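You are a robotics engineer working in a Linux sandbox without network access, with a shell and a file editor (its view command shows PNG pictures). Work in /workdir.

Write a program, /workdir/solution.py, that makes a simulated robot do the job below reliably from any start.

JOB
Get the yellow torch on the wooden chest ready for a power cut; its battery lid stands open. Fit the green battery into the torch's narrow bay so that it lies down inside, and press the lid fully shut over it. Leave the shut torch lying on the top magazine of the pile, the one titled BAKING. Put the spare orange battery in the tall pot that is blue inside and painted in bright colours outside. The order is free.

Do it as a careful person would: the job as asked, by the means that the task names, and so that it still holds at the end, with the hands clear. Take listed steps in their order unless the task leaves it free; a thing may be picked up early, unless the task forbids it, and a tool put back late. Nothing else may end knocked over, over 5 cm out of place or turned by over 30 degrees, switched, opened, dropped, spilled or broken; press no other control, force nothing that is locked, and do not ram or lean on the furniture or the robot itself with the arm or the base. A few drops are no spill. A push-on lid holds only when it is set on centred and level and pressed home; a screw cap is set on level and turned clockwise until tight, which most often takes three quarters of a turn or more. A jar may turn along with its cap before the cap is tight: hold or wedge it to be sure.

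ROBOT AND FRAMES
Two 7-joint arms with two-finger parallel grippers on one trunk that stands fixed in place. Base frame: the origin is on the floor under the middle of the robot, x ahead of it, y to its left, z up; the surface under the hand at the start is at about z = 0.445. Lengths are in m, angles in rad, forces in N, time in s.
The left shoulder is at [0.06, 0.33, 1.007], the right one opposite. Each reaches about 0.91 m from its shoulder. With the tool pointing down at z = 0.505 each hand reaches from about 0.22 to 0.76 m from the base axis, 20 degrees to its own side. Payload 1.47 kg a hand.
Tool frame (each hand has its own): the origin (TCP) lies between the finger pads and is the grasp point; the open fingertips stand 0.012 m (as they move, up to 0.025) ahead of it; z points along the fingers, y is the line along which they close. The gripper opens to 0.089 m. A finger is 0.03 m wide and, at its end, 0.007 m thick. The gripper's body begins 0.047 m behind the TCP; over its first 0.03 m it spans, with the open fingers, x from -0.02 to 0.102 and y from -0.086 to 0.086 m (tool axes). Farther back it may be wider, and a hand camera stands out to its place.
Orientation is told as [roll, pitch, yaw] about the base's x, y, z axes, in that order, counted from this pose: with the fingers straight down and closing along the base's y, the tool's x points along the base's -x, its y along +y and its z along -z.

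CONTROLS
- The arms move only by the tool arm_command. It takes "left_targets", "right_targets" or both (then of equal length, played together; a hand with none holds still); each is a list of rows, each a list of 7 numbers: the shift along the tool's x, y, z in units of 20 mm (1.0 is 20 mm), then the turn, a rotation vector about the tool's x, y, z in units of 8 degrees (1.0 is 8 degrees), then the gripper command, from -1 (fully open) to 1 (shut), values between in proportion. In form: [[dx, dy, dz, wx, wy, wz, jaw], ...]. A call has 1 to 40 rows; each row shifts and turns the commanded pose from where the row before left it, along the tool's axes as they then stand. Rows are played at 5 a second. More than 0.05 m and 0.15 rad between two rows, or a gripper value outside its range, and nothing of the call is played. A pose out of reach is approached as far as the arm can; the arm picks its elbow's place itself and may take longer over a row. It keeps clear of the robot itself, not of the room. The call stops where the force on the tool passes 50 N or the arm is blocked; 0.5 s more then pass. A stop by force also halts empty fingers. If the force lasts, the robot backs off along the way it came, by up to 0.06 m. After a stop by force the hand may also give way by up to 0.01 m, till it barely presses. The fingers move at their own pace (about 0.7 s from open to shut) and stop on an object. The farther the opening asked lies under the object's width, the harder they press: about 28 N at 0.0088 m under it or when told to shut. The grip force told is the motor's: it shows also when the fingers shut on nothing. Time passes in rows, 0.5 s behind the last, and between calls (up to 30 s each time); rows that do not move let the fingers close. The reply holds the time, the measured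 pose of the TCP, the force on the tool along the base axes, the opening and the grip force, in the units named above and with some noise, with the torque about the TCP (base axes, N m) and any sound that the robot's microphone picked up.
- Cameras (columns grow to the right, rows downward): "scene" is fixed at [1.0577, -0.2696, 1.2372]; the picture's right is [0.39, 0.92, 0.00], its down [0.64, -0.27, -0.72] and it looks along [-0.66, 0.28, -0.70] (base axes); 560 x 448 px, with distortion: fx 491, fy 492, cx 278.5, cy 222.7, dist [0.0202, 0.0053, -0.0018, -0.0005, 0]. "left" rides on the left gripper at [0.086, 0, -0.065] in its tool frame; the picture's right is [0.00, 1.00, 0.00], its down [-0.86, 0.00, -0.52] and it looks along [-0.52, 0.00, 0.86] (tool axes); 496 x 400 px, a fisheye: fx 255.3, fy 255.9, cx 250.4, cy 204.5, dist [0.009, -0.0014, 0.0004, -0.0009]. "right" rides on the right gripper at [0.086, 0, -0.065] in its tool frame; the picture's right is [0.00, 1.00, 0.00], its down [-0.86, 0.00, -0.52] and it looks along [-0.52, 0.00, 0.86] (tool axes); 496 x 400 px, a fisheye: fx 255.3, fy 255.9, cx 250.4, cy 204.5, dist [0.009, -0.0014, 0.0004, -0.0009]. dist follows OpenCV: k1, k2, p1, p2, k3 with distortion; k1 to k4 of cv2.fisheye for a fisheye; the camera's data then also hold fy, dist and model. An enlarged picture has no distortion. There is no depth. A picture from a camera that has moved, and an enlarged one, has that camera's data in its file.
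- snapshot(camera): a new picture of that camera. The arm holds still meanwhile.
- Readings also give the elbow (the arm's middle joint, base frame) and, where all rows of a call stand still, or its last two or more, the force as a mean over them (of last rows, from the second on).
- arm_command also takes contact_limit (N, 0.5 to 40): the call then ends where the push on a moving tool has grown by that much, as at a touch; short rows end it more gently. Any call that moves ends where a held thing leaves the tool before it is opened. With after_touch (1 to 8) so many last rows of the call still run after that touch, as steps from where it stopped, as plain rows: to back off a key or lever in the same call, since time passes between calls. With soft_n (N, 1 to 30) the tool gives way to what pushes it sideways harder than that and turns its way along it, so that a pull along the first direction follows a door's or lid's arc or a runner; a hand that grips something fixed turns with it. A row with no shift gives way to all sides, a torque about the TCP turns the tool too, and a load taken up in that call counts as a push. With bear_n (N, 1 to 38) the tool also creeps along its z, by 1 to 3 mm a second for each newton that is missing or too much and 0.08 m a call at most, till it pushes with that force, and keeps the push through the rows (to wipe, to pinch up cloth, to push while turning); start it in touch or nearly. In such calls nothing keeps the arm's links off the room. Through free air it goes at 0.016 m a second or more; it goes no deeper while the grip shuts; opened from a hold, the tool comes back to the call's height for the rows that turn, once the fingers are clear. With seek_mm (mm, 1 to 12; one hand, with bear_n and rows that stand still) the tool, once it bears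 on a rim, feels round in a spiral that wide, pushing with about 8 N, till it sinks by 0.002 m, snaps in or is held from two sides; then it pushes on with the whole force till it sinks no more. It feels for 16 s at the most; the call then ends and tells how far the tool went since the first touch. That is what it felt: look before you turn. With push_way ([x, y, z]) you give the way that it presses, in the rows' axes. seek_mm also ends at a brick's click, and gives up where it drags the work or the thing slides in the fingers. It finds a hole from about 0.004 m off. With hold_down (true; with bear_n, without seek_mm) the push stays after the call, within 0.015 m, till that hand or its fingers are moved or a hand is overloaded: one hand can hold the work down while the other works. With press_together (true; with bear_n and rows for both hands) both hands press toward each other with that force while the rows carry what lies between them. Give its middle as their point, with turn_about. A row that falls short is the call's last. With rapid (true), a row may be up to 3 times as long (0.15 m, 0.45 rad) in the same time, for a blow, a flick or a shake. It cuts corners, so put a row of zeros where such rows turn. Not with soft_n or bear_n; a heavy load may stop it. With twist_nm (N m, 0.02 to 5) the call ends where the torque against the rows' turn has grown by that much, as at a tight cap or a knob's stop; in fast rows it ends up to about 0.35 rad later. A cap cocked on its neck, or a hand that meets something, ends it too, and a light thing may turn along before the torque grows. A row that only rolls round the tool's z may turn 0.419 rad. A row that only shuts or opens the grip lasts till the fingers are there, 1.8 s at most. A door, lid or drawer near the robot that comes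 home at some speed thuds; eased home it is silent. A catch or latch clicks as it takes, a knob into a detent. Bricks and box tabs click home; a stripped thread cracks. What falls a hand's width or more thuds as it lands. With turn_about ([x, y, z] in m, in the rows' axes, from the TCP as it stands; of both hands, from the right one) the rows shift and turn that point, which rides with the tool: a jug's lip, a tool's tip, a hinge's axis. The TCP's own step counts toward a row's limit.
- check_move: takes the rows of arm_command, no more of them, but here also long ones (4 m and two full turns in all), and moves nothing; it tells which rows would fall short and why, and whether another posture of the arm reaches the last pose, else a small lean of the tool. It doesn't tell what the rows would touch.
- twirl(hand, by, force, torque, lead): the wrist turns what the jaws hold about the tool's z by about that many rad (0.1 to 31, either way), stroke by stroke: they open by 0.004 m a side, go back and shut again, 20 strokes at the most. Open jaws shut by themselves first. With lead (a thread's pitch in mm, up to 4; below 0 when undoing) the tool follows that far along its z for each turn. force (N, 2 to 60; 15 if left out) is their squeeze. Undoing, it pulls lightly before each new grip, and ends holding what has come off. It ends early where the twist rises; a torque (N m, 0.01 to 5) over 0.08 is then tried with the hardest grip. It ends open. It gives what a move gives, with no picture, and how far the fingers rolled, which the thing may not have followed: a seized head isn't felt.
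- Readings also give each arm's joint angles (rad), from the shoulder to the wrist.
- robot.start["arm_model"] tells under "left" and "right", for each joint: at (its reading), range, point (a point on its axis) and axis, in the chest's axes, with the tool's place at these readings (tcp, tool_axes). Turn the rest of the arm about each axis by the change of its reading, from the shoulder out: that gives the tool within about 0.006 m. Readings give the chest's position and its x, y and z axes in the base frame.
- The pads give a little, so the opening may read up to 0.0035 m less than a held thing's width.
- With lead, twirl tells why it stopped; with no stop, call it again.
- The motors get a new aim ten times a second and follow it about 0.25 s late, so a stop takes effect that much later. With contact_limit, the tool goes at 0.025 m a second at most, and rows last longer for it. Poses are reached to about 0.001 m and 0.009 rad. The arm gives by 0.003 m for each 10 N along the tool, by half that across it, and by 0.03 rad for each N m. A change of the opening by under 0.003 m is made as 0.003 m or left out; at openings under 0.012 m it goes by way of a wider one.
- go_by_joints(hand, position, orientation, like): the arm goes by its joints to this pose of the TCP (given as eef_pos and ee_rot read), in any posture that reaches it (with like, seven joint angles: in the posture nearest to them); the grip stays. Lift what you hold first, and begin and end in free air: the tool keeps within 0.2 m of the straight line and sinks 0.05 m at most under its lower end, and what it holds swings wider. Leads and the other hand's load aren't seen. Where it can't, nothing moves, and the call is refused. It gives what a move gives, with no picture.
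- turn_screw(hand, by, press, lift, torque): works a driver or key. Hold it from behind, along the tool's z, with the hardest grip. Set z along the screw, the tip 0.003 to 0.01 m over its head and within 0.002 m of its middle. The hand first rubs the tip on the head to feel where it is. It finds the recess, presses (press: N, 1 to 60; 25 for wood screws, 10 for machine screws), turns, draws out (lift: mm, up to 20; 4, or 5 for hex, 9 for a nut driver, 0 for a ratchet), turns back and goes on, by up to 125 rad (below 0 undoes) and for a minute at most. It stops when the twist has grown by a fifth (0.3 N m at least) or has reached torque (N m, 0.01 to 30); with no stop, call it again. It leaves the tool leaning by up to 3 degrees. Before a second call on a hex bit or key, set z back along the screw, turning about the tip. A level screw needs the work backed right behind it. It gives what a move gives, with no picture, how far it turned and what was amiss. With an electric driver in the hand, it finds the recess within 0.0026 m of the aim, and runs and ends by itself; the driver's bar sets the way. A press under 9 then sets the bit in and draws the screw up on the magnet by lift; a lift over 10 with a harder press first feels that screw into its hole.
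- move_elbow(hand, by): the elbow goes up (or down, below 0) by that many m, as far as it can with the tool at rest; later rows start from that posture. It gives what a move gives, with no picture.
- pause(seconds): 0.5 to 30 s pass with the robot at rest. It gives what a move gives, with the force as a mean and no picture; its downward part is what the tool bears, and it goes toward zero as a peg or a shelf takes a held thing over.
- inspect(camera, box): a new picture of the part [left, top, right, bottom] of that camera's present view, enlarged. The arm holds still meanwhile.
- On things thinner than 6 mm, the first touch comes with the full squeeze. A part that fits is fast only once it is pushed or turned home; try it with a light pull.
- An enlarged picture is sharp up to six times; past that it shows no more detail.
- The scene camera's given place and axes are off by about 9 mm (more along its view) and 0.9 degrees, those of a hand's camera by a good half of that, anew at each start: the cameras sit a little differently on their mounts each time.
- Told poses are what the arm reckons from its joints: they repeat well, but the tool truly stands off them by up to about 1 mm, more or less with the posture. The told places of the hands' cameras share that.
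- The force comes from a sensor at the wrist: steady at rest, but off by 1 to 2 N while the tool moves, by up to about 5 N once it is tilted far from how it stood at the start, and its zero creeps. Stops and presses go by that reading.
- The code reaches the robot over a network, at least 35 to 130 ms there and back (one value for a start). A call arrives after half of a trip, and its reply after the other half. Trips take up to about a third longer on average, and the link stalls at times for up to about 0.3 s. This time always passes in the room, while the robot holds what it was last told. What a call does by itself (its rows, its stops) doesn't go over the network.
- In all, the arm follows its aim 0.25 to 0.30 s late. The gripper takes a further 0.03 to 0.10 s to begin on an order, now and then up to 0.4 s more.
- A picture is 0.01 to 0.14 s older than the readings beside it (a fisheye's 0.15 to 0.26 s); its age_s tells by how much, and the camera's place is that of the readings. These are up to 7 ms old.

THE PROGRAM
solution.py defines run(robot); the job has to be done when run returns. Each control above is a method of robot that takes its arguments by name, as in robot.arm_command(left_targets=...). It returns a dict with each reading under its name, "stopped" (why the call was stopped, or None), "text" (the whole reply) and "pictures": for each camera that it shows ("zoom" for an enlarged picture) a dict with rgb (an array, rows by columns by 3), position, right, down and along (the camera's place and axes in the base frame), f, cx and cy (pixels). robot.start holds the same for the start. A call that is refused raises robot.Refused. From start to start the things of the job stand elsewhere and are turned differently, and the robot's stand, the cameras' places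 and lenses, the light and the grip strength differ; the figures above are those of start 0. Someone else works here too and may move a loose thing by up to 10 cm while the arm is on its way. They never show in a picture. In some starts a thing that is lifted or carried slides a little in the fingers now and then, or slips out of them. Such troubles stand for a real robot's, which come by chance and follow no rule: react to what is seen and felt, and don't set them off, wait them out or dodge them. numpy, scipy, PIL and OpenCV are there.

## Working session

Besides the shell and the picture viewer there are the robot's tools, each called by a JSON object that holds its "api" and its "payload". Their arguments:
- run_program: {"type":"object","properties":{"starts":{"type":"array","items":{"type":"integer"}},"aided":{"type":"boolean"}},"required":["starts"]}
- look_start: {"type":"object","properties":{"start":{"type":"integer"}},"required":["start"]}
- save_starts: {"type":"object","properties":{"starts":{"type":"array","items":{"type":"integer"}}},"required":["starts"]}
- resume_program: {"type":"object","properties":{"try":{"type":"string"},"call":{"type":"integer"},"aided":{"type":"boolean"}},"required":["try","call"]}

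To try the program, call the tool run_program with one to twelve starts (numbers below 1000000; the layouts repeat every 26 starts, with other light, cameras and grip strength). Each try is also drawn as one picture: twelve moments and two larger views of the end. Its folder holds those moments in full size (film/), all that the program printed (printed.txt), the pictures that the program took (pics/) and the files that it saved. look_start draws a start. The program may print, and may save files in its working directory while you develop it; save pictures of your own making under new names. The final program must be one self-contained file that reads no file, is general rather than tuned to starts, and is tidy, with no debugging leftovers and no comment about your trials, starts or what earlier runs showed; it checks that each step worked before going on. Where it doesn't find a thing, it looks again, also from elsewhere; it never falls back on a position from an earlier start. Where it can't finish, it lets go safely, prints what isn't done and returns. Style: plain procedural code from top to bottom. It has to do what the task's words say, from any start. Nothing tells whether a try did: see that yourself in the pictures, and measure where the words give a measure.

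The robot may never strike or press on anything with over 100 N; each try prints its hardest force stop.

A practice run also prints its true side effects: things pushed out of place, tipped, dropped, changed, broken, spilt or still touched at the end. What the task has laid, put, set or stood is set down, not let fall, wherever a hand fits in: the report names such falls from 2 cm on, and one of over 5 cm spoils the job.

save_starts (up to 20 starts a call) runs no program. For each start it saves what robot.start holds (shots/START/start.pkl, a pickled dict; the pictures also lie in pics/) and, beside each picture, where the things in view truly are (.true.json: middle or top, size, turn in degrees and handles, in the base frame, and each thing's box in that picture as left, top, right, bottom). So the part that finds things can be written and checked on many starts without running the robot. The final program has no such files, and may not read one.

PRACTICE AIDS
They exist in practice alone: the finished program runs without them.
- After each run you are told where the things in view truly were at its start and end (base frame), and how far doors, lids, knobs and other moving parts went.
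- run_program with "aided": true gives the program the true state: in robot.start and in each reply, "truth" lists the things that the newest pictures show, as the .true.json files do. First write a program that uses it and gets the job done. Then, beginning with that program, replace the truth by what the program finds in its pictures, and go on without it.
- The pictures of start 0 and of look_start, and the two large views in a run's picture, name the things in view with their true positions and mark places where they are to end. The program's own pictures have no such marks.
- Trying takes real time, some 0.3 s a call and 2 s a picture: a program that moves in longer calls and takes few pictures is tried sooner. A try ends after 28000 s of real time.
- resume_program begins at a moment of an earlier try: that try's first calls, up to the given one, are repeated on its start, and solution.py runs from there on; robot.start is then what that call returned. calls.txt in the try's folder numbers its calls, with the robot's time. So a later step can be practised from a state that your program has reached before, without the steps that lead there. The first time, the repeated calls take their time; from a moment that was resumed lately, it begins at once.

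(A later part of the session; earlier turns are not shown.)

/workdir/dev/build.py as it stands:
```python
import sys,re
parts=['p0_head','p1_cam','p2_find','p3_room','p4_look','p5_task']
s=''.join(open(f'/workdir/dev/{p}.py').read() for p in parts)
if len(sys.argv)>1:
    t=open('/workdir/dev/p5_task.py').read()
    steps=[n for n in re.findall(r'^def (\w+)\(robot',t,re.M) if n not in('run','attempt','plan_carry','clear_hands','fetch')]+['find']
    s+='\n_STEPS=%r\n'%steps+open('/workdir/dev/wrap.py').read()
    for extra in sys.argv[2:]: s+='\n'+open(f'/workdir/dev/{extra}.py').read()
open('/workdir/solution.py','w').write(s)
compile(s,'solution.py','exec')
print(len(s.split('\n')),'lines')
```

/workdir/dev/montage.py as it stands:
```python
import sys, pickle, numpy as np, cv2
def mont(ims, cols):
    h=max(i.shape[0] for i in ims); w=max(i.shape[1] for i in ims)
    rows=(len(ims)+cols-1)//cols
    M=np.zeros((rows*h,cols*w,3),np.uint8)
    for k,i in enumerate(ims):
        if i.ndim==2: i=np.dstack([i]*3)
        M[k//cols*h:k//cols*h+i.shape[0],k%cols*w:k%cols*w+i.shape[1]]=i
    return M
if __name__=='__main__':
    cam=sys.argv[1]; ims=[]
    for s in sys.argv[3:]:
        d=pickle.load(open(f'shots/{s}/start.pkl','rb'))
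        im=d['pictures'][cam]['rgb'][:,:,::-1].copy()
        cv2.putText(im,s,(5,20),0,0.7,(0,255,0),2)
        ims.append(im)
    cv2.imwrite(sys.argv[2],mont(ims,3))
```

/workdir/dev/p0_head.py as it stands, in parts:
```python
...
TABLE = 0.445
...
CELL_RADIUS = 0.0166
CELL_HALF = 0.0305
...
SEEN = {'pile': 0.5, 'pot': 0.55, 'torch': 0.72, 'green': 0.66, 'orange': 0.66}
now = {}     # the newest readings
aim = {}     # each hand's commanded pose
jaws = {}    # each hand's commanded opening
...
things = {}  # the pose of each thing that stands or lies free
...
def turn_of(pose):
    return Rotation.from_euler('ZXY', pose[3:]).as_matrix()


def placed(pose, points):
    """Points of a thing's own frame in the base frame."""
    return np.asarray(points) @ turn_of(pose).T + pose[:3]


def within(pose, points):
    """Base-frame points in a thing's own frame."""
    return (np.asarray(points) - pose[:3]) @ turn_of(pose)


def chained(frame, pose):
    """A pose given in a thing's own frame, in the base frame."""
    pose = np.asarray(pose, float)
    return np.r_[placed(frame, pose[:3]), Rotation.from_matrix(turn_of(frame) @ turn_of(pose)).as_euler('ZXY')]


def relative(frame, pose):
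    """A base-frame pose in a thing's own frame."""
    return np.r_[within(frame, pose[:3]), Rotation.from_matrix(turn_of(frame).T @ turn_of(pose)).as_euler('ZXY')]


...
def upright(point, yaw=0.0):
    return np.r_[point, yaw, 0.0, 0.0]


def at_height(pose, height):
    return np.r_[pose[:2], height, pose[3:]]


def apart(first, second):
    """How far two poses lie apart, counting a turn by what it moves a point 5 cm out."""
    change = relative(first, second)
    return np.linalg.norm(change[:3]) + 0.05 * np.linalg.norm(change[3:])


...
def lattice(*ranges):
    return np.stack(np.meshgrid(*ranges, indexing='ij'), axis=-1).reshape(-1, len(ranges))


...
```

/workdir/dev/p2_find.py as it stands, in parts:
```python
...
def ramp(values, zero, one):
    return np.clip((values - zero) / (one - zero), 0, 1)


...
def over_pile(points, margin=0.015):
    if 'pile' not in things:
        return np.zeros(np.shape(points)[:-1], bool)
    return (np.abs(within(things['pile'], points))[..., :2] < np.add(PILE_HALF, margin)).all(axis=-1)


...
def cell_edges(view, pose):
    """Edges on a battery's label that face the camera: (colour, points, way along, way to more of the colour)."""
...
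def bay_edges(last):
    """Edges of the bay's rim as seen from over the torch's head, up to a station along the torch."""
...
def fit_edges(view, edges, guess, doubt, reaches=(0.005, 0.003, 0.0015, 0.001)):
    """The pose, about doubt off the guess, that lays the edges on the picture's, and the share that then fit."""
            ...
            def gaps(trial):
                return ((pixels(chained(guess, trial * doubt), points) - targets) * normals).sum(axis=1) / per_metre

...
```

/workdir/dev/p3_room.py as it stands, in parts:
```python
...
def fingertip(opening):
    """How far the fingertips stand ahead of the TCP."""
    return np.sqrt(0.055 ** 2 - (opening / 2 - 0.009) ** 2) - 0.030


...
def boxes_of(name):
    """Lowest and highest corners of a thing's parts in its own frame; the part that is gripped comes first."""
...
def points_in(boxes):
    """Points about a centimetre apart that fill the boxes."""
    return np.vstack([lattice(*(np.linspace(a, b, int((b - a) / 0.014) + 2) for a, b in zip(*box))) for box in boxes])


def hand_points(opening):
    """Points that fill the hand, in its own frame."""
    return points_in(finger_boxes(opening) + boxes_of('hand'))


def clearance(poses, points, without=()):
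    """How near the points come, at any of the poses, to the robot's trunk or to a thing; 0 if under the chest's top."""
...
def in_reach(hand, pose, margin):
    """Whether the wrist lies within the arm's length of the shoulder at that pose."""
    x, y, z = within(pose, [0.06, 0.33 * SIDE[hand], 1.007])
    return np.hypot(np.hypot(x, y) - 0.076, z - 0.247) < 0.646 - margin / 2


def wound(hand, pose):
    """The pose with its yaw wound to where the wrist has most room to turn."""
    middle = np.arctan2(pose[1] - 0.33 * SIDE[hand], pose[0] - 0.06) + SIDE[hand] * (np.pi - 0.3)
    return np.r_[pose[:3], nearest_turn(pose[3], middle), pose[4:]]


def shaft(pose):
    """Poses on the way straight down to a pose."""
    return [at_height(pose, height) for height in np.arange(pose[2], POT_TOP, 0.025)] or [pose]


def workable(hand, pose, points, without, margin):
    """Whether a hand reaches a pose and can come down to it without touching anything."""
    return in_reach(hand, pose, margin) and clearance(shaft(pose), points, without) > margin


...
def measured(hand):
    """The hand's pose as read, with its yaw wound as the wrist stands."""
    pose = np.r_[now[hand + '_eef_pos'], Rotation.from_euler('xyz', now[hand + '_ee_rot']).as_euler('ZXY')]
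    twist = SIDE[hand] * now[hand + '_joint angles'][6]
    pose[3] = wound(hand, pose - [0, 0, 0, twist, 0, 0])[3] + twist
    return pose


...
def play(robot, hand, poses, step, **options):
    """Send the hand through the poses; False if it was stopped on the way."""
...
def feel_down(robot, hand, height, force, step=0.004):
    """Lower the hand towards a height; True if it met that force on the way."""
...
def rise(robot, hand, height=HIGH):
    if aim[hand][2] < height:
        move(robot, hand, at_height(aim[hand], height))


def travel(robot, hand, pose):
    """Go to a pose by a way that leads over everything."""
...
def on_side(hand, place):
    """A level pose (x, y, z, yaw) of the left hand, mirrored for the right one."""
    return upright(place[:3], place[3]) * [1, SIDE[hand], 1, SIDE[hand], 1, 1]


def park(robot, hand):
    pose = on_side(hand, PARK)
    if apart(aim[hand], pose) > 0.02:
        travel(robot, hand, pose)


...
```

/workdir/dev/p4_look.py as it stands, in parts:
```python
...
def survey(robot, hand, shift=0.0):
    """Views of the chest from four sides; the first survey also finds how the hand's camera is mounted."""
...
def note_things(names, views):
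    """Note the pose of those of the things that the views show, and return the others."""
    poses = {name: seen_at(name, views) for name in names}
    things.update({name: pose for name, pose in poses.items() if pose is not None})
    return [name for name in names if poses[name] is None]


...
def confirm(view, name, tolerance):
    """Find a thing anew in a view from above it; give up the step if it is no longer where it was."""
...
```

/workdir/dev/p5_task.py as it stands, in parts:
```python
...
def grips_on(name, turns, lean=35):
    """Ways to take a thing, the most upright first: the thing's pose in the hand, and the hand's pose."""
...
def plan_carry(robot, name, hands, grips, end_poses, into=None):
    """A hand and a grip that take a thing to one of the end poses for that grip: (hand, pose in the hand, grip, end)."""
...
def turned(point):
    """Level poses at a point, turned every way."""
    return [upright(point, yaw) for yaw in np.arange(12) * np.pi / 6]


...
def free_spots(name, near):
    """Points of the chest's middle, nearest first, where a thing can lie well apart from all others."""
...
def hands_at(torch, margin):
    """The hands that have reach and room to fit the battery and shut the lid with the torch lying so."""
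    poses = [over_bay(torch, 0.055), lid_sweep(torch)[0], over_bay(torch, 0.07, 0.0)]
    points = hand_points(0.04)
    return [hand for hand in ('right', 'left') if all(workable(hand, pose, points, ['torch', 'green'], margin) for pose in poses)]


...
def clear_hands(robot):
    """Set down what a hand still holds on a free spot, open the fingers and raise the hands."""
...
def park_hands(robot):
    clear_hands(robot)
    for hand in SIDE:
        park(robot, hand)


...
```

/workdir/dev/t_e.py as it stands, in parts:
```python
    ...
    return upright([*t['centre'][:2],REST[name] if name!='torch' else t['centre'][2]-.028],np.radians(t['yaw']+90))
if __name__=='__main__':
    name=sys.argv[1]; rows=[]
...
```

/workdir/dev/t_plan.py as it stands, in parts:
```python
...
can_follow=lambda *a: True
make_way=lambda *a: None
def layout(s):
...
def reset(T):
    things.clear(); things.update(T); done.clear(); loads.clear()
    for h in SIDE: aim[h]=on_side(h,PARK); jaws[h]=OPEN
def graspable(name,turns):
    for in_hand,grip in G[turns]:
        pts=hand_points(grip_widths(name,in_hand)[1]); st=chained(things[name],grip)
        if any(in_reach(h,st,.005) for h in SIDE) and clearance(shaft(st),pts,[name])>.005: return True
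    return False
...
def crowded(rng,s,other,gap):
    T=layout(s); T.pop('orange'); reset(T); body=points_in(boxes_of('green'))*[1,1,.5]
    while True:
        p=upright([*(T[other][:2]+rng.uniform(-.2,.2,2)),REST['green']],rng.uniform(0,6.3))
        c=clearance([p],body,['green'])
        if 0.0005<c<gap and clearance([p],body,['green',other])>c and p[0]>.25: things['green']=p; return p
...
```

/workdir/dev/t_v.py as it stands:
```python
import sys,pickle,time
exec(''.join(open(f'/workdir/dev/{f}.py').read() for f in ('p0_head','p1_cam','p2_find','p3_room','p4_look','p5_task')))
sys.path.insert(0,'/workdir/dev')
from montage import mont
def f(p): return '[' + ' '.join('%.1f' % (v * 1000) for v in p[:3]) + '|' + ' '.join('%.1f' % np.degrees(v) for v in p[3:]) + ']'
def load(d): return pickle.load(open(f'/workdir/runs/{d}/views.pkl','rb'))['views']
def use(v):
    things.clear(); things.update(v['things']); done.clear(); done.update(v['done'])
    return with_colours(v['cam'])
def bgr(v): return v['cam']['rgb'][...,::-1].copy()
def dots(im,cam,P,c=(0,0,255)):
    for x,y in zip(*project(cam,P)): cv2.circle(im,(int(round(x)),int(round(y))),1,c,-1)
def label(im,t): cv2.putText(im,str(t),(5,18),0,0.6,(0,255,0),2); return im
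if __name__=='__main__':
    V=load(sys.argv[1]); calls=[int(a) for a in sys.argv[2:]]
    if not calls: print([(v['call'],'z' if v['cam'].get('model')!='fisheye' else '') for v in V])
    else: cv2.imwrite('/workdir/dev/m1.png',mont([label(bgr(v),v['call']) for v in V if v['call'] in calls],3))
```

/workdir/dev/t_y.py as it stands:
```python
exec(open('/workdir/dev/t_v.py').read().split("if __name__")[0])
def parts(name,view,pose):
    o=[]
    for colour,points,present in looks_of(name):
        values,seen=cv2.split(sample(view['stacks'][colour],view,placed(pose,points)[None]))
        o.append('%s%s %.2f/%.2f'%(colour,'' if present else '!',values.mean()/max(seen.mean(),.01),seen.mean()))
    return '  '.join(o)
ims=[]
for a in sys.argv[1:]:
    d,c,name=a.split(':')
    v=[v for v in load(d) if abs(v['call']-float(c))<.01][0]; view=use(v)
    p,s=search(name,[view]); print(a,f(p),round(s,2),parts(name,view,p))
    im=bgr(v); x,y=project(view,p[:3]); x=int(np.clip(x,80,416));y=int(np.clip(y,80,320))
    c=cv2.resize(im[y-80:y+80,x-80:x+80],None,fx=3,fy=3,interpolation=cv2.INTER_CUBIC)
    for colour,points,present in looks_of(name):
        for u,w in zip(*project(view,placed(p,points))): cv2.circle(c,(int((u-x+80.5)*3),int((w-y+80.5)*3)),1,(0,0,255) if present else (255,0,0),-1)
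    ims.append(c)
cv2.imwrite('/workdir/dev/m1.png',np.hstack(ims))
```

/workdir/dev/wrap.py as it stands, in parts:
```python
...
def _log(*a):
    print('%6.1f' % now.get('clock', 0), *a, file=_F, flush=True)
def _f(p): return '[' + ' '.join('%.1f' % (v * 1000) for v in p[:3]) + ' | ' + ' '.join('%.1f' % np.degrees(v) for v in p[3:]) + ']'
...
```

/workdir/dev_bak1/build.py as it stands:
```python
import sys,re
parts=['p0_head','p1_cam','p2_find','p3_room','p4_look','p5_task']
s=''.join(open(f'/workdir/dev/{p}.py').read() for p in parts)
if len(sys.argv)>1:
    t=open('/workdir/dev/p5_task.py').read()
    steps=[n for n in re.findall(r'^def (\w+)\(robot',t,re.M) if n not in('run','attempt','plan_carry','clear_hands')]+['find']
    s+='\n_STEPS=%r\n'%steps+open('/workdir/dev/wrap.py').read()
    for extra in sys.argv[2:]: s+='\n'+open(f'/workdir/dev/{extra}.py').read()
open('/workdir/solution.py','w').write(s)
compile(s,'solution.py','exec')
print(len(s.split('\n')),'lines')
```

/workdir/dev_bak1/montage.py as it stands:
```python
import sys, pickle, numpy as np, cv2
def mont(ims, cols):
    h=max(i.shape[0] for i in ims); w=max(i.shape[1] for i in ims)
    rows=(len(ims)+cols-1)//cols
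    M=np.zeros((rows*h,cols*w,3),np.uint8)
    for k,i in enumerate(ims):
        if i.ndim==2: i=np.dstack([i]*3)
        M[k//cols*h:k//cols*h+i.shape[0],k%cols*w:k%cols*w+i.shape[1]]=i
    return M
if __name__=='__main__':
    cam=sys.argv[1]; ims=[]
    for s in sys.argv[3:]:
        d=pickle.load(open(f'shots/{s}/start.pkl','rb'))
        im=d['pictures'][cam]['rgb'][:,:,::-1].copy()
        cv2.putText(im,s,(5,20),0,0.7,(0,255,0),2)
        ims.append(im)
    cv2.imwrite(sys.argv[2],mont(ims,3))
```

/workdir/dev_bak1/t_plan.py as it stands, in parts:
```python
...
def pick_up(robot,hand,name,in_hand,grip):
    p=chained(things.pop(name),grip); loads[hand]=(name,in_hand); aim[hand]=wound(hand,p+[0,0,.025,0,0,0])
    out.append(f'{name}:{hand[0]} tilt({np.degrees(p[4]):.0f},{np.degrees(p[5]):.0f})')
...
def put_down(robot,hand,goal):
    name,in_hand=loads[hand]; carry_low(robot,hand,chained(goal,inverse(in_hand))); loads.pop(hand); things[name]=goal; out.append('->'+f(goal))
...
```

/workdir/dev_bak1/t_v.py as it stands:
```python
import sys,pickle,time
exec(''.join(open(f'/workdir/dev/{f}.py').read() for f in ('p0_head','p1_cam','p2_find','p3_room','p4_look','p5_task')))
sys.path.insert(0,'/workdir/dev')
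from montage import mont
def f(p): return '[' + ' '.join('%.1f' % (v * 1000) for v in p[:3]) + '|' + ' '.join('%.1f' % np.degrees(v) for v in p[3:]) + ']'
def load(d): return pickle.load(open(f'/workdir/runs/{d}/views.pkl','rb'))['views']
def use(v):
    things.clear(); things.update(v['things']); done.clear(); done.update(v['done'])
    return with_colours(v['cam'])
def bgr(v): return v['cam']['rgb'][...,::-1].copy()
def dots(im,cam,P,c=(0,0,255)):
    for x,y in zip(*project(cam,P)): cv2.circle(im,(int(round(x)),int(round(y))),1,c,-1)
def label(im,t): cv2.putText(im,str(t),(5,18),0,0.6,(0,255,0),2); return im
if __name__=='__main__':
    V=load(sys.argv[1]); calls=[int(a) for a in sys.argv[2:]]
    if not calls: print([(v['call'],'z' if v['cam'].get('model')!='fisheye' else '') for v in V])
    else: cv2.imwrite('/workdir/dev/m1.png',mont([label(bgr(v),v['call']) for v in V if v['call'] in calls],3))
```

```bash
cd /workdir && cat > dev/t_z.py <<'E'
exec(open('/workdir/dev/t_v.py').read().split("if __name__")[0])
ims=[]
for a in sys.argv[1:]:
    d,c,last=a.split(':')
    v=[v for v in load(d) if v['call']==int(c)][0]; view=use(v); E=bay_edges(float(last))
    p,s=fit_edges(view,E,things['torch'],np.array([0.004, 0.004, 0.002, 0.05, 0.0, 0.0]))
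    print(a,f(p),s,[round(fit_edges(view,[e],p,np.full(6,1e-6),(.001,))[1],2) for e in E])
    im=bgr(v)
    for e in E: dots(im,view,placed(p,e[1]))
    ims.append(im)
cv2.imwrite('/workdir/dev/m1.png',np.hstack(ims))
E
python dev/t_z.py 019_start36:154:0.03 019_start36:289:0.03; grep -h 'fit light' runs/017*/log.txt runs/019*/log.txt | awk '{printf "%s ",$4}'; echo; grep -h 'fit pale' runs/017*/log.txt runs/019*/log.txt | awk '{printf "%s ",$4}'
```

```text
019_start36:154:0.03 [543.2 -78.0 444.3|0.3 0.0 0.0] 0.7386363636363636 [1.0, 1.0, 0.38, 1.0, 0.12]
019_start36:289:0.03 [543.2 -78.1 444.9|0.3 0.0 0.0] 0.6590909090909091 [1.0, 1.0, 0.12, 1.0, 0.0]
0.99 1.00 1.00 0.93 0.97 0.81 0.98 0.93 0.82 1.00 1.00 0.84 1.00 1.00 0.93 0.99 1.00 1.00 0.99 1.00 0.93 0.85 0.74 0.74 0.88 0.78 0.73 0.73 0.86 0.66 0.66 0.80 0.86 0.90 0.98 1.00 0.99 
1.00 1.00 0.93 0.91 1.00 1.00 1.00 0.91 0.90 1.00 1.00 1.00 0.87 0.90 1.00 1.00 1.00 0.76 0.78 1.00 1.00 1.00 0.95 0.95 1.00 1.00 1.00 1.00 1.00 1.00 0.87 0.87 1.00 0.94 0.91 0.93 0.90 0.93 0.92 1.00 1.00 0.90 0.91 1.00 1.00 1.00 1.00 0.99 1.00 0.99 0.81 0.90 1.00 1.00 1.00 0.79 0.86 1.00 0.93 0.93 0.95 0.91 0.91 0.90 
```

View /workdir/dev/m1.png

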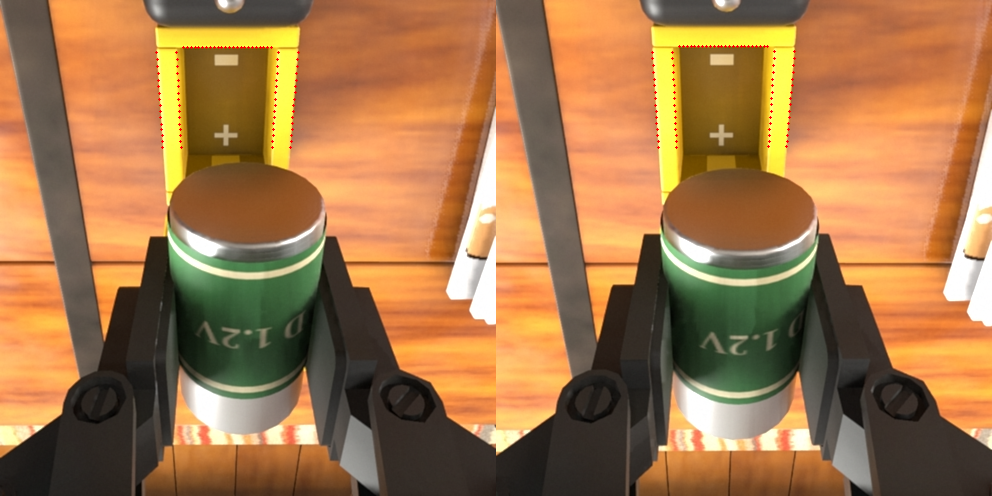

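```bash
cd /workdir && cat > dev/sub.py <<'E'
def sub(p,a,b):
    p='/workdir/dev/'+{'0':'p0_head','1':'p1_cam','2':'p2_find','3':'p3_room','4':'p4_look','5':'p5_task'}.get(str(p),str(p))+'.py'
    s=open(p).read(); assert s.count(a)==1,(p,a,s.count(a)); open(p,'w').write(s.replace(a,b))
E
python - <<'E'
import sys; sys.path.insert(0,'dev')
from sub import sub
sub(2,"    maps = {'yellow': ramp(hue, 35, 42) * ramp(hue, 72, 62) * ramp(colour + 0.3 * ramp(light, 0.9, 0.98), 0.35, 0.55),",
"    glare = ramp(rgb[..., 1], 0.88, 0.95)\n    maps = {'yellow': ramp(hue, 35, 42) * ramp(hue, 72, 62) * ramp(colour + 0.3 * glare, 0.35, 0.55),")
sub(2,"'light': light, 'pale'","'light': rgb.sum(axis=2) / 2, 'pale'")
sub(2,'''    return chained(guess, change * doubt), float(np.mean((np.abs(gaps(change)) < 0.0006) & (weights > 0.3)))''',
'''    fits = (np.abs(gaps(change)) < 0.0006) & (weights > 0.3)
    bounds = np.cumsum([len(edge[1]) for edge in edges])[:-1]
    return chained(guess, change * doubt), [part.mean() for part in np.split(fits, bounds)]''')
sub(2,"and the share that then fit.","and each edge's share that fits.")
sub(4,'''        pose, share = fit_edges(view, cell_edges(view, start), start, np.array(doubt))
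        if share > 0.75:''','''        pose, shares = fit_edges(view, cell_edges(view, start), start, np.array(doubt))
        if np.mean(shares) > 0.7:''')
sub(4,'''        pose, share = fit_edges(view, bay_edges(last), start, np.array([0.004, 0.004, 0.002, 0.05, 0.0, 0.0]))
        if share > 0.75:''','''        pose, shares = fit_edges(view, bay_edges(last), start, np.array([0.004, 0.004, 0.002, 0.05, 0.0, 0.0]))
        if shares[0] > 0.7 and np.mean(shares) > 0.55:''')
sub(2,'''"""Edges of the bay's rim as seen from over the torch's head, up to a station along the torch."""''','''"""Edges of the bay's rim, its end at the head first, up to a station along the torch."""''')
sub('wrap',"r[1] > .6 and _log('  fit', edges[0][0], '%.2f' % r[1],","np.mean(r[1]) > .5 and _log('  fit', edges[0][0], '%.2f' % np.mean(r[1]), '%.2f' % r[1][0],")
E
cat > dev/t_z.py <<'E'
import glob
exec(open('/workdir/dev/t_e.py').read().split('if __name__==')[0].replace('''.split("''','''.split("if __name__")[0])#''') if False else open('/workdir/dev/t_v.py').read().split("if __name__")[0])
for d in sorted(glob.glob('/workdir/runs/01[679]*/views.pkl')):
    d=d.split('/')[-2]; o=[]; k=0
    for v in load(d):
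        if v['cam'].get('model')=='fisheye' or not v['loads']: continue
        t=[t for t in v['truth'] if t['name']=='torch']
        if not t: continue
        T=upright([*t[0]['centre'][:2],TABLE],np.radians(t[0]['yaw']+90))
        view=use(v); E=bay_edges(.03 if v['pose'][2]>.58 else .002)
        p,s=fit_edges(view,E,things['torch'],np.array([0.004, 0.004, 0.002, 0.05, 0.0, 0.0])); e=relative(T,p)
        o.append('%.2f/%.2f(%.1f %.1f %.1f)'%(s[0],np.mean(s),*e[:3]*1e3))
    print(d[1:3],d[9:],*o[:6])
E
python dev/t_z.py; python dev/t_y.py 017_start34:143:torch
```

```text
16 3 1.00/0.99(1.6 0.2 1.3) 0.75/0.91(2.4 0.3 -0.7)
16 4 1.00/1.00(1.7 1.2 0.1) 1.00/0.82(1.7 0.9 -0.2) 1.00/0.99(2.0 1.5 0.1) 1.00/0.80(2.5 1.0 -1.2) 1.00/0.91(1.8 1.0 0.3) 1.00/0.80(2.1 0.6 -0.5)
16 7 1.00/0.81(-0.3 1.4 -0.0) 1.00/1.00(-0.1 1.5 -0.6) 1.00/1.00(-1.7 0.4 1.0) 0.75/0.95(-1.0 0.5 0.2) 1.00/1.00(-1.2 0.4 0.8) 0.75/0.95(-1.2 0.7 0.2)
16 9 1.00/1.00(-0.2 0.4 0.8) 0.79/0.96(-0.1 0.5 0.3) 1.00/1.00(0.0 0.4 0.8) 0.96/0.99(0.1 0.6 0.3)
17 26 1.00/1.00(-0.4 0.9 1.2) 1.00/1.00(-0.4 0.8 0.4)
17 27 1.00/1.00(0.6 0.1 0.4) 1.00/0.99(0.5 0.3 0.5)
17 28 1.00/0.94(1.0 1.5 1.8) 0.88/0.86(1.2 1.5 1.0)
17 31 1.00/1.00(1.0 -0.6 1.1) 1.00/0.85(0.9 -0.5 0.2)
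17 34 1.00/1.00(1.0 1.4 -1.3) 0.92/0.92(1.0 1.5 -1.1)
17 36
17 37 0.96/0.99(-0.3 0.3 0.0) 1.00/1.00(0.1 0.5 -0.8)
17 38 1.00/1.00(0.3 -0.5 1.5) 0.75/0.95(0.6 -0.7 0.9)
19 36 1.00/0.99(1.2 1.0 -1.0) 1.00/0.97(1.4 1.2 -1.1) 1.00/0.95(1.2 1.0 -0.6) 1.00/1.00(1.4 1.1 -1.4) 1.00/0.97(0.9 1.1 -1.9)
19 37 0.75/0.95(-0.1 0.5 -0.1) 1.00/0.99(-0.3 0.7 -0.4)
017_start34:143:torch [660.2 -149.6 445.0|296.7 0.0 0.0] 0.87 yellow 0.86/1.00  yellow 0.83/1.00  black 0.99/1.00  black 0.97/1.00  yellow! 0.31/1.00
```

```bash
cd /workdir && python - <<'E'
import sys; sys.path.insert(0,'dev')
from sub import sub
sub(4,"if shares[0] > 0.7 and np.mean(shares) > 0.55:","if shares[0] > 0.5 and np.mean(shares) > 0.6:")
sub(0,'''# Hands: their side, the height at which they clear everything, and the poses from which the left one surveys.
SIDE = {'left': 1, 'right': -1}
OPEN = 0.089
HIGH = 0.66
PARK = (0.40, 0.46, 0.85, 1.6)
SURVEY = ((0.44, 0.20, 0.82, 0.45), (0.50, 0.0, 0.72, 1.9), (0.56, 0.17, 0.77, 3.5), (0.46, 0.24, 0.71, 4.7))
''','''# Hands: their side, their widest opening and the height at which they clear everything.
SIDE = {'left': 1, 'right': -1}
OPEN = 0.089
HIGH = 0.66

# Where the left hand parks and surveys (x, y, z, yaw), and joint angles with the elbow up and a little out.
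# The upper arm leans forward at all of them: upright, it would let the shoulder's joints spin.
PARK = (0.46, 0.53, 0.72, 3.1)
SURVEY = ((0.49, 0.17, 0.76, 0.45), (0.50, 0.0, 0.72, 1.9), (0.56, 0.17, 0.77, 3.5), (0.46, 0.24, 0.71, 4.7))
POSTURE = [-0.7, 0.45, 0.25, 2.2, -0.2, 0.45, 0.0]
''')
sub(3,'''    if not arrived:
        raise RuntimeError(f'the {hand} hand was stopped: {reason}')
    miss = apart(aim[hand], measured(hand))
    if miss > 0.002:
        aim[hand] = measured(hand)
    if miss > 0.012:
        raise RuntimeError(f'the {hand} hand fell short')
''','''    if not arrived:
        raise RuntimeError(f'the {hand} hand was stopped: {reason}')
    check_arrival(hand)
''')
sub(3,'''def follow(robot, hand, poses, step=0.04):''','''def check_arrival(hand):
    """Give up the step if the hand is not where it was sent."""
    miss = apart(aim[hand], measured(hand))
    if miss > 0.002:
        aim[hand] = measured(hand)
    if miss > 0.012:
        raise RuntimeError(f'the {hand} hand fell short')


def follow(robot, hand, poses, step=0.04):''')
sub(3,'''def park(robot, hand):
    pose = on_side(hand, PARK)
    if apart(aim[hand], pose) > 0.02:
        travel(robot, hand, pose)
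''','''def park(robot, hand):
    """Take an empty hand aside, and its arm back into an easy posture."""
    pose = on_side(hand, PARK)
    if apart(aim[hand], pose) < 0.02:
        return
    if aim[hand][2] < pose[2]:
        play(robot, hand, [at_height(aim[hand], pose[2])], 0.04)
    try:
        now.update(robot.go_by_joints(hand=hand, position=pose[:3].tolist(), orientation=[0, 0, pose[3]], like=POSTURE))
        aim[hand] = pose
    except robot.Refused:
        aim[hand] = measured(hand)
        travel(robot, hand, pose)
    check_arrival(hand)
''')
sub(4,'''def survey(robot, hand, shift=0.0):''','''def survey(robot, hand, shift=(0, 0, 0, 0)):''')
sub(4,"np.add(place, [0.0, shift, 0.0, 0.0])","np.add(place, shift)")
sub(4,"for hand, shift in (('right', 0.0), ('left', 0.0), ('right', 0.1), ('right', -0.1)):",
"for hand, shift in (('right', (0, 0, 0, 0)), ('left', (0, 0, 0, 0)),\n                        ('right', (0.05, 0.1, -0.05, 0.4)), ('right', (-0.03, -0.1, -0.05, -0.3))):")
sub(5,'''    clear_hands(robot)
    for name in note_things(''','''    park_hands(robot)
    for name in note_things(''')
sub(5,'''def park_hands(robot):
    clear_hands(robot)
    for hand in SIDE:
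        park(robot, hand)


''','')
sub(5,'''def take_stock(robot):''','''def park_hands(robot):
    clear_hands(robot)
    for hand in SIDE:
        park(robot, hand)


def take_stock(robot):''')
sub(5,"            if trial:\n","            if trial or loads:\n")
sub('wrap',"            if k == 'arm_command':","""            if k == 'go_by_joints':
                h = kw['hand']; now.update(r); _log('   #%d joints %s' % (s.n, h[0]), _f(measured(h)), 'q(%s)' % ','.join('%.0f' % v for v in np.degrees(r[h + '_joint angles'])), r['stopped'])
            if k == 'arm_command':""")
E
cat > dev/x_park.py <<'E'
def _run(robot):
    now.update(robot.start)
    for hand in SIDE: aim[hand], jaws[hand] = measured(hand), OPEN
    park(robot,'right'); park(robot,'left')
    for h in ('right','left'):
        for place in SURVEY: travel(robot,h,on_side(h,place))
        park(robot,h)
E
python dev/build.py dev x_park
```

```text
1371 lines
```

{"api": "resume_program", "payload": {"try": "019_start37", "call": 131}}

```text
start 37: the program ran to its end; ended at 223 s after 23 calls; force stops 0; side effects: none; picture: runs/020_start37/film.png
truly, at the start (base frame, m): rechargeable battery middle [0.653, -0.135, 0.461], turned 149.0 degrees; battery bay of the torch top [0.464, -0.161, 0.45], turned -18.0 degrees; battery lid of the torch middle [0.478, -0.115, 0.532], turned to 100.0 degrees (shut 0.0, open 100.0); torch middle [0.457, -0.18, 0.473], turned -18.0 degrees; magazine middle [0.369, 0.194, 0.479], turned 91.0 degrees; rechargeable battery middle [0.639, -0.279, 0.461], turned 101.0 degrees; painted pot middle [0.293, -0.127, 0.52], turned 114.0 degrees; torch switch middle [0.446, -0.217, 0.51], turned to -0.0 degrees (shut 0.0, open 50.0)
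truly, at the end (base frame, m): rechargeable battery middle [0.466, -0.161, 0.466], turned -18.0 degrees; battery bay of the torch top [0.464, -0.161, 0.45], turned -18.0 degrees; battery lid of the torch middle [0.479, -0.114, 0.532], turned to 100.0 degrees (shut 0.0, open 100.0); torch middle [0.458, -0.18, 0.473], turned -18.0 degrees; magazine middle [0.369, 0.194, 0.479], turned 91.0 degrees; rechargeable battery middle [0.291, -0.123, 0.465], turned 100.0 degrees; painted pot middle [0.293, -0.127, 0.52], turned 114.0 degrees; disc player remote eject key middle [0.356, 0.54, 0.466], slid to -0.0 (shut 0.0, open 0.002); disc player remote middle [0.374, 0.54, 0.455], turned 90.0 degrees; disc player remote stop key middle [0.322, 0.54, 0.466], slid to -0.0 (shut 0.0, open 0.002); tv remote mute key middle [0.336, 0.45, 0.466], slid to -0.0 (shut 0.0, open 0.002); tv remote middle [0.354, 0.45, 0.455], turned 90.0 degrees; disc player remote play key middle [0.286, 0.54, 0.466], slid to -0.0 (shut 0.0, open 0.002); tv remote channel up key middle [0.302, 0.45, 0.466], slid to -0.0 (shut 0.0, open 0.002); tv remote power key middle [0.266, 0.45, 0.466], slid to -0.0 (shut 0.0, open 0.002); torch switch middle [0.446, -0.217, 0.51], turned to -0.0 degrees (shut 0.0, open 50.0)
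truly, parts that move: battery lid of the torch turns from 0 (shut) to 100 (open) degrees: 100 at the start, 100 to 100 on the way, 100 at the end; torch switch turns from 0 (shut) to 50 (open) degrees: -0 at the start, -0 to -0 on the way, -0 at the end; chest lid turns from 0 (shut) to 98 (open) degrees: -0 at the start, -0 to -0 on the way, -0 at the end; tv remote mute key slides from 0 (shut) to 2 (open) mm: -0 at the start, -0 to -0 on the way, -0 at the end; tv remote channel up key slides from 0 (shut) to 2 (open) mm: -0 at the start, -0 to -0 on the way, -0 at the end; tv remote power key slides from 0 (shut) to 2 (open) mm: -0 at the start, -0 to -0 on the way, -0 at the end; disc player remote eject key slides from 0 (shut) to 2 (open) mm: -0 at the start, -0 to -0 on the way, -0 at the end; disc player remote stop key slides from 0 (shut) to 2 (open) mm: -0 at the start, -0 to -0 on the way, -0 at the end
```

```bash
cd /workdir && sed -E 's/ +/ /g; s/ F \[.*\] w [0-9.]+//; s/\.[0-9] / /g' runs/020_start37/log.txt | cut -c1-260
```

```text
 177 #1 r n2 [463 -166 673 | -287 0 -0.2] q(121,-116,-94,128,-113,102,176) 
 182 #2 joints r [460 -529 719 | -177 0 0.1] q(-47,26,19,133,-21,24,-14) None
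 184 #3 joints l [460 530 720 | 177 0 -0.2] q(-48,26,19,132,-20,25,-14) None
 190 #5 r n23 [490 -169 760 | -26 -0 -0.0] q(-35,34,55,128,-45,40,-102) 
 193 #7 r n14 [499 0 720 | -108 -0 0.0] q(6,43,33,107,-35,40,-11) 
 197 #9 r n15 [560 -170 770 | -200 0 0.1] q(1,29,18,115,-14,38,48) 
 200 #11 r n12 [459 -240 709 | -269 -0 -0.2] q(8,22,4,141,-4,17,105) 
 200 #12 r n1 [459 -240 719 | -269 0 -0.2] q(8,20,4,141,-4,19,104) 
 204 #13 joints r [459 -529 719 | -177 0 0.1] q(-47,26,18,133,-19,24,-15) None
 209 #15 l n23 [489 169 759 | 25 0 -0.1] q(-35,34,55,128,-45,40,-102) 
 212 #17 l n14 [499 -0 720 | 108 0 -0.1] q(6,44,33,107,-36,40,-11) 
 216 #19 l n15 [559 170 769 | 200 0 -0.1] q(-0,29,19,116,-14,38,48) 
 219 #21 l n12 [459 239 709 | 269 0 -0.1] q(10,22,3,141,-3,17,104) 
 220 #22 l n1 [459 239 719 | 269 0 -0.1] q(10,20,3,141,-3,19,104) 
 223 #23 joints l [459 530 719 | 177 0 0.0] q(-48,26,19,133,-20,24,-14) None
```

```bash
cd /workdir
python - <<'E'
import sys; sys.path.insert(0,'dev')
from sub import sub
sub(5,'''def relay(robot, name, suits):''','''def pushes_on(name):
    """Ways to push a battery into the open with the shut fingers, the most upright first: the hand's poses."""
    cell, core = things[name], points_in(boxes_of(name)) * [0.85, 0.6, 0.6]
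    lanes = []
    for turn in np.arange(4) * np.pi / 2:
        lane = upright(cell[:3], cell[3] + turn)
        track = [np.r_[placed(lane, [step, 0, 0]), cell[3:]] for step in np.linspace(0.01, 0.07, 4)]
        if clearance(track, core, [name]) > 0.001 and (np.abs(track[-1][:2] - MIDDLE) < ROOM).all():
            behind = 0.025 + (CELL_RADIUS if abs(np.sin(turn)) > 0.5 else CELL_HALF)
            lanes.append((clearance(track[-1:], core, [name]), lane, behind))
    tilts = sorted(lattice(np.radians(range(-45, 46, 15)), np.radians([0, -15, 15, -30, 30])), key=np.linalg.norm)
    for _, lane, behind in sorted(lanes, key=lambda option: -option[0]):
        for tilt, turn, aside in product(tilts, (0.0, np.pi), (0.0, 0.007, -0.007)):
            tips = [chained(lane, [step - behind, aside, -0.002, turn, *tilt]) for step in np.linspace(0, 0.08, 4)]
            yield [chained(tip, [0, 0, fingertip(0.0), 0, 0, 0]) for tip in tips]


def push_clear(robot, name):
    """Push a battery that lies too close to something for the fingers into the open."""
    points = hand_points(0.0)
    for poses, hand in product(pushes_on(name), ('right', 'left')):
        if not all(workable(hand, pose, points, [name] * bool(k), 0.004) for k, pose in enumerate(poses)):
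            continue
        make_way(robot, hand)
        start = wound(hand, poses[0])
        end = np.r_[poses[-1][:3], start[3:]]
        if can_follow(robot, hand, [at_height(aim[hand], max(aim[hand][2], HIGH)), at_height(start, HIGH), start, end]):
            rise(robot, hand)
            jaws[hand] = 0.0
            travel(robot, hand, at_height(start, HIGH))
            if not feel_down(robot, hand, start[2], 5.0, 0.01):
                play(robot, hand, [end], 0.004, contact_limit=5.0)
            return rise(robot, hand)


def relay(robot, name, suits):''')
sub(5,'''    for spot in free_spots(name, [0.49, -0.06] if name == 'torch' else things[name][:2]):
        goals = [goal for goal in turned(spot) if suits(goal)]
        plan = goals and plan_carry(robot, name, ['right', 'left'], grips, partial(holding, goals))
        if plan:
            hand, in_hand, grip, end = plan
            pick_up(robot, hand, name, in_hand, grip)
            return put_down(robot, hand, end)
    raise RuntimeError(f'no way to move the {name}')
''','''    spots = free_spots(name, MIDDLE if name == 'torch' else things[name][:2])
    choices = filter(None, ([goal for goal in turned(spot) if suits(goal)] for spot in spots))
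    for goals in islice(choices, 0, 40, 8):
        plan = plan_carry(robot, name, ['right', 'left'], grips, partial(holding, goals))
        if plan:
            hand, in_hand, grip, end = plan
            pick_up(robot, hand, name, in_hand, grip)
            return put_down(robot, hand, end)
    if name != 'torch':
        push_clear(robot, name)
    raise RuntimeError(f'the fingers had no room to take the {name}')
''')
sub(0,"from itertools import product","from itertools import islice, product")
sub(0,'''# The chest's top and the part of it that is searched (x from, x to, y from, y to).
TABLE = 0.445
AREA = (0.20, 0.86, -0.44, 0.56)
''','''# The chest's top, the part of it that is searched (x from, x to, y from, y to), and the part that is worked on.
TABLE = 0.445
AREA = (0.20, 0.86, -0.44, 0.56)
MIDDLE, ROOM = (0.50, -0.06), (0.19, 0.26)
''')
E
cat > dev/t_push.py <<'E'
exec(open('/workdir/dev/t_plan.py').read().split("if __name__")[0])
rng=np.random.default_rng(1); pts=hand_points(0.0)
for other in ('torch','pot','pile'):
    t=time.time(); n=0; bad=0; res=[]
    for i in range(52):
        p=crowded(rng,i%13,other,.012)
        if not (0.3<p[0]<.76 and -.34<p[1]<.36): continue
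        n+=1
        if graspable('green',4): continue
        r='none'
        for k in range(3):
            w=next((poses for poses,h in product(pushes_on('green'),SIDE) if all(workable(h,q,pts,['green']*bool(j),.004) for j,q in enumerate(poses))),None)
            if w is None: break
            d=w[-1][:3]-w[0][:3]; things['green']=things['green']+np.r_[d*7/8,0,0,0]
            r='%d:%.0f,%.0f'%(k+1,*np.degrees(w[0][4:]))
            if graspable('green',4): r+='+'; break
        res.append(r+('' if r[-1]=='+' else f(p)+str(i%13)))
    print(other,n,res,'%.0fs'%(time.time()-t))
E
python dev/t_push.py
```

```text
torch 51 ['none[655 -93 461|244 0 0]10', 'none[514 -113 461|308 0 0]11', 'none[477 53 461|116 0 0]12', 'none[430 -92 461|243 0 0]1', 'none[311 78 461|217 0 0]6', 'none[661 -67 461|131 0 0]10', 'none[396 -157 461|201 0 0]11', 'none[543 157 461|47 0 0]12', 'none[409 138 461|281 0 0]3', 'none[439 -37 461|110 0 0]4', 'none[404 110 461|72 0 0]7', 'none[661 -120 461|341 0 0]10', 'none[516 -198 461|292 0 0]11', 'none[401 10 461|6 0 0]4', 'none[391 -55 461|175 0 0]6', 'none[689 -9 461|229 0 0]8', 'none[491 -135 461|281 0 0]10'] 41s
pot 44 ['1:-30,30+', 'none[386 30 461|323 0 0]4', '1:-45,0[405 -137 461|161 0 0]6', '1:-45,0+', 'none[367 58 461|290 0 0]8', 'none[410 -99 461|83 0 0]9', 'none[476 -131 461|262 0 0]10', 'none[378 50 461|134 0 0]12', '1:-45,-30+', 'none[331 -229 461|361 0 0]2', '1:-30,30[386 -207 461|335 0 0]3', '1:45,-15[326 -23 461|221 0 0]4', 'none[711 -225 461|237 0 0]7', 'none[492 -186 461|342 0 0]10', 'none[361 -99 461|6 0 0]11', 'none[347 -309 461|29 0 0]1', '1:-45,15[449 -253 461|214 0 0]3', '1:45,-15[374 -196 461|90 0 0]5', 'none[313 -89 461|150 0 0]6', 'none[710 -225 461|186 0 0]7', '1:-45,15+', 'none[349 -76 461|98 0 0]11', 'none[315 -213 461|93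 0 0]1', 'none[369 -120 461|0 0 0]11', '1:-45,-0+'] 78s
pile 32 ['none[354 35 461|119 0 0]2'] 6s
```

```bash
cd /workdir && cat > dev/t_push2.py <<'E'
exec(open('/workdir/dev/t_plan.py').read().split("if __name__")[0])
rng=np.random.default_rng(1); pts=hand_points(0.0)
im=np.full((700,1400,3),255,np.uint8)
for j,other in enumerate(('torch','pot')):
    def px(P): L=within(things[other],P); return np.int32(np.c_[350+700*j+L[:,0]*2000,350-L[:,1]*2000])
    for i in range(52):
        p=crowded(rng,i%13,other,.012)
        if not (0.3<p[0]<.76 and -.34<p[1]<.36): continue
        g=graspable('green',4)
        n=len(list(pushes_on('green')))//210
        cv2.polylines(im,[px(placed(p,[[-.03,-.016,0],[.03,-.016,0],[.03,.016,0],[-.03,.016,0]]))],True,(0,200,0) if g else (0,0,255),1 if g else 2)
        if not g: cv2.putText(im,str(n),tuple(px(p[None,:3])[0].tolist()),0,.6,(0,0,0),2)
    if other=='torch':
        for lo,hi in boxes_of('torch'): cv2.rectangle(im,(int(350+lo[0]*2000),int(350-lo[1]*2000)),(int(350+hi[0]*2000),int(350-hi[1]*2000)),(0,0,0),1)
    else:
        for r in (72,112): cv2.circle(im,(1050,350),r,(0,0,0),1)
cv2.imwrite('/workdir/dev/m1.png',im[100:600])
E
python dev/t_push2.py
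```

```text
(no output)
```

View /workdir/dev/m1.png

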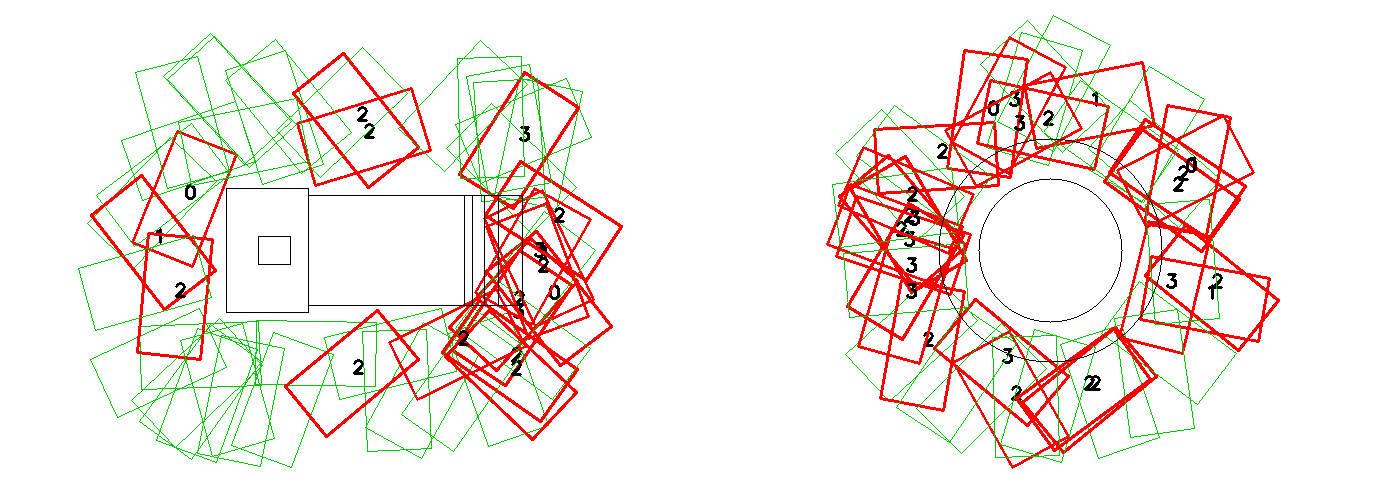

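```bash
cd /workdir && python - <<'E'
import sys; sys.path.insert(0,'dev')
from sub import sub
s=open('dev/p5_task.py').read()
a=s.index('def pushes_on'); b=s.index('def push_clear')
s=s[:a]+'''def pushes_on(name):
    """Ways to push a battery into the open with the shut fingers, the most upright first: the hand's poses."""
    cell, body = things[name], points_in(boxes_of(name))
    lanes = []
    for heading, aside in lattice(np.arange(16) * np.pi / 8, [0.0, 0.012, -0.012]):
        lane = chained(upright(cell[:3], heading), [0, aside, -0.002, 0, 0, 0])
        track = [cell + np.r_[step * turn_of(lane)[:, 0], 0, 0, 0] for step in np.linspace(0.01, 0.07, 4)]
        if clearance(track, 0.5 * body, [name]) > 0.002 and (np.abs(track[-1][:2] - MIDDLE) < ROOM).all():
            skin = within(lane, placed(cell, body))
            behind = skin[np.abs(skin[:, 1]) < 0.018, 0].min() - 0.023
            lanes.append((abs(aside) - clearance(track[-1:], body, [name]), lane, behind))
    tilts = sorted(lattice(np.radians(range(-45, 46, 15)), np.radians([0, -15, 15, -30, 30])), key=np.linalg.norm)
    for tilt, (_, lane, behind), turn in product(tilts, sorted(lanes, key=lambda option: option[0]), (0.0, np.pi)):
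        tips = [chained(lane, [behind + step, 0, 0, turn, *tilt]) for step in np.linspace(0, 0.08, 4)]
        yield [chained(tip, [0, 0, fingertip(0.0), 0, 0, 0]) for tip in tips]


'''+s[b:]
open('dev/p5_task.py','w').write(s)
E
python dev/t_push.py
```

```text
torch 51 ['none[655 -93 461|244 0 0]10', 'none[514 -113 461|308 0 0]11', 'none[477 53 461|116 0 0]12', '1:45,-15+', 'none[311 78 461|217 0 0]6', 'none[661 -67 461|131 0 0]10', 'none[396 -157 461|201 0 0]11', 'none[543 157 461|47 0 0]12', '1:-45,0+', '1:-45,0[439 -37 461|110 0 0]4', '1:-45,-15[404 110 461|72 0 0]7', 'none[661 -120 461|341 0 0]10', '1:-15,0+', 'none[401 10 461|6 0 0]4', 'none[391 -55 461|175 0 0]6', '1:-30,-0+', 'none[491 -135 461|281 0 0]10'] 109s
pot 44 ['1:-30,0+', 'none[386 30 461|323 0 0]4', '1:30,0[405 -137 461|161 0 0]6', '1:-30,0+', '1:-30,0+', '2:-15,-15[410 -99 461|83 0 0]9', 'none[476 -131 461|262 0 0]10', '2:0,30[378 50 461|134 0 0]12', '1:45,-15+', 'none[331 -229 461|361 0 0]2', '1:-30,-0+', '1:30,-0[326 -23 461|221 0 0]4', 'none[711 -225 461|237 0 0]7', '1:-30,15[492 -186 461|342 0 0]10', 'none[361 -99 461|6 0 0]11', '1:-30,15+', '1:-30,0+', '1:-45,0+', 'none[313 -89 461|150 0 0]6', 'none[710 -225 461|186 0 0]7', '1:-45,15+', '3:-30,0+', '1:-30,0+', 'none[369 -120 461|0 0 0]11', '1:-30,0+'] 177s
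pile 32 ['1:0,0+'] 6s
```

```bash
cd /workdir && python - <<'E'
import sys; sys.path.insert(0,'dev')
from sub import sub
sub(5,'"""Ways to push a battery into the open','"""Ways to push a thing into the open')
sub(5,'"""Push a battery that lies','"""Push a thing that lies')
sub(5,"    cell, body = things[name], points_in(boxes_of(name))\n    lanes","    pose, body = things[name], points_in(boxes_of(name))\n    lanes")
sub(5,"lane = chained(upright(cell[:3], heading), [0, aside, -0.002, 0, 0, 0])","lane = chained(upright([*pose[:2], TABLE + 0.014], heading), [0, aside, 0, 0, 0, 0])")
sub(5,"track = [cell + np.r_","track = [pose + np.r_")
sub(5,"skin = within(lane, placed(cell, body))","skin = within(lane, placed(pose, body))")
sub(5,'''    """Move a thing to a free spot where it lies as suits the next step."""''','''    """Move a thing to a free spot where it lies as suits the next step; if the fingers have no room, make some."""''')
sub(5,'''    if name != 'torch':
        push_clear(robot, name)
    raise RuntimeError(f'the fingers had no room to take the {name}')
''','''    if name != 'torch' and clearance([things[name]], points_in(boxes_of(name)), set(things) - {'torch'}) < 0.02:
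        relay(robot, 'torch', partial(hands_at, margin=0.02))
    elif not over_pile(things[name][:3], 0.0):
        push_clear(robot, name)
    raise RuntimeError(f'the fingers had no room to take the {name}')
''')
E
cat > dev/t_push3.py <<'E'
exec(open('/workdir/dev/t_plan.py').read().split("if __name__")[0])
rng=np.random.default_rng(1); pts=hand_points(0.0)
GT=grips_on('torch',[0,np.pi],22); HP=hand_points(.08); HB=points_in(boxes_of('hand'))
def tgrasp():
    for in_hand,grip in GT:
        st=chained(things['torch'],grip)
        if any(in_reach(h,st,.005) for h in SIDE) and clearance(shaft(st),HP,['torch'])>.005 and clearance(shaft(st),HB)>.005: return True
    return False
res=[]; n=0; direct=0
while n<150:
    s=rng.integers(13); T=layout(s); T.pop('orange'); reset(T)
    a=rng.uniform(0,6.3); T['torch']=T['torch']+np.r_[rng.uniform(.05,.1)*np.array([np.cos(a),np.sin(a)]),0,rng.uniform(-3,3),0,0]; reset(T)
    if clearance([T['torch']],points_in(boxes_of('torch')),['torch'])<.015 or not .29<T['torch'][0]<.75: continue
    n+=1
    if hands_at(T['torch'],.012): direct+=1; continue
    if tgrasp(): res.append('g'); continue
    r='none'
    for k in range(3):
        w=next((poses for poses,h in product(pushes_on('torch'),SIDE) if all(workable(h,q,pts,['torch']*bool(j),.004) for j,q in enumerate(poses))),None)
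        if w is None: break
        d=w[-1][:3]-w[0][:3]; things['torch']=things['torch']+np.r_[d*7/8,0,0,0]
        r='%d:%.0f,%.0f'%(k+1,*np.degrees(w[0][4:]))
        if tgrasp() or hands_at(things['torch'],.012): r+='+'; break
    res.append(r+('' if r[-1]=='+' else f(T['torch'])+f(relative(T['torch'],T['pot'])[:3])+str(s)+str(hands_at(T['torch'],.004))))
print(n,direct,res)
E
time python dev/t_push3.py
```

```text
150 116 ['g', 'g', 'g', 'g', 'g', '1:0,0+', 'g', '1:-15,0+', 'g', 'g', '2:0,0+', 'g', 'g', 'g', '1:0,0+', 'g', '1:0,0+', 'none[743 -197 445|-183 0 0][367 -157 150|]8[]', 'g', 'g', 'none[714 -49 445|64 0 0][-120 308 150|]8[]', 'none[749 -146 445|-58 0 0][-300 -242 150|]8[]', 'g', 'g', 'g', 'g', 'g', 'g', '2:0,0+', '1:0,0+', 'g', 'g', '1:0,0+', 'g']
real	0m23.195s
user	0m23.250s
sys	0m0.071s
```

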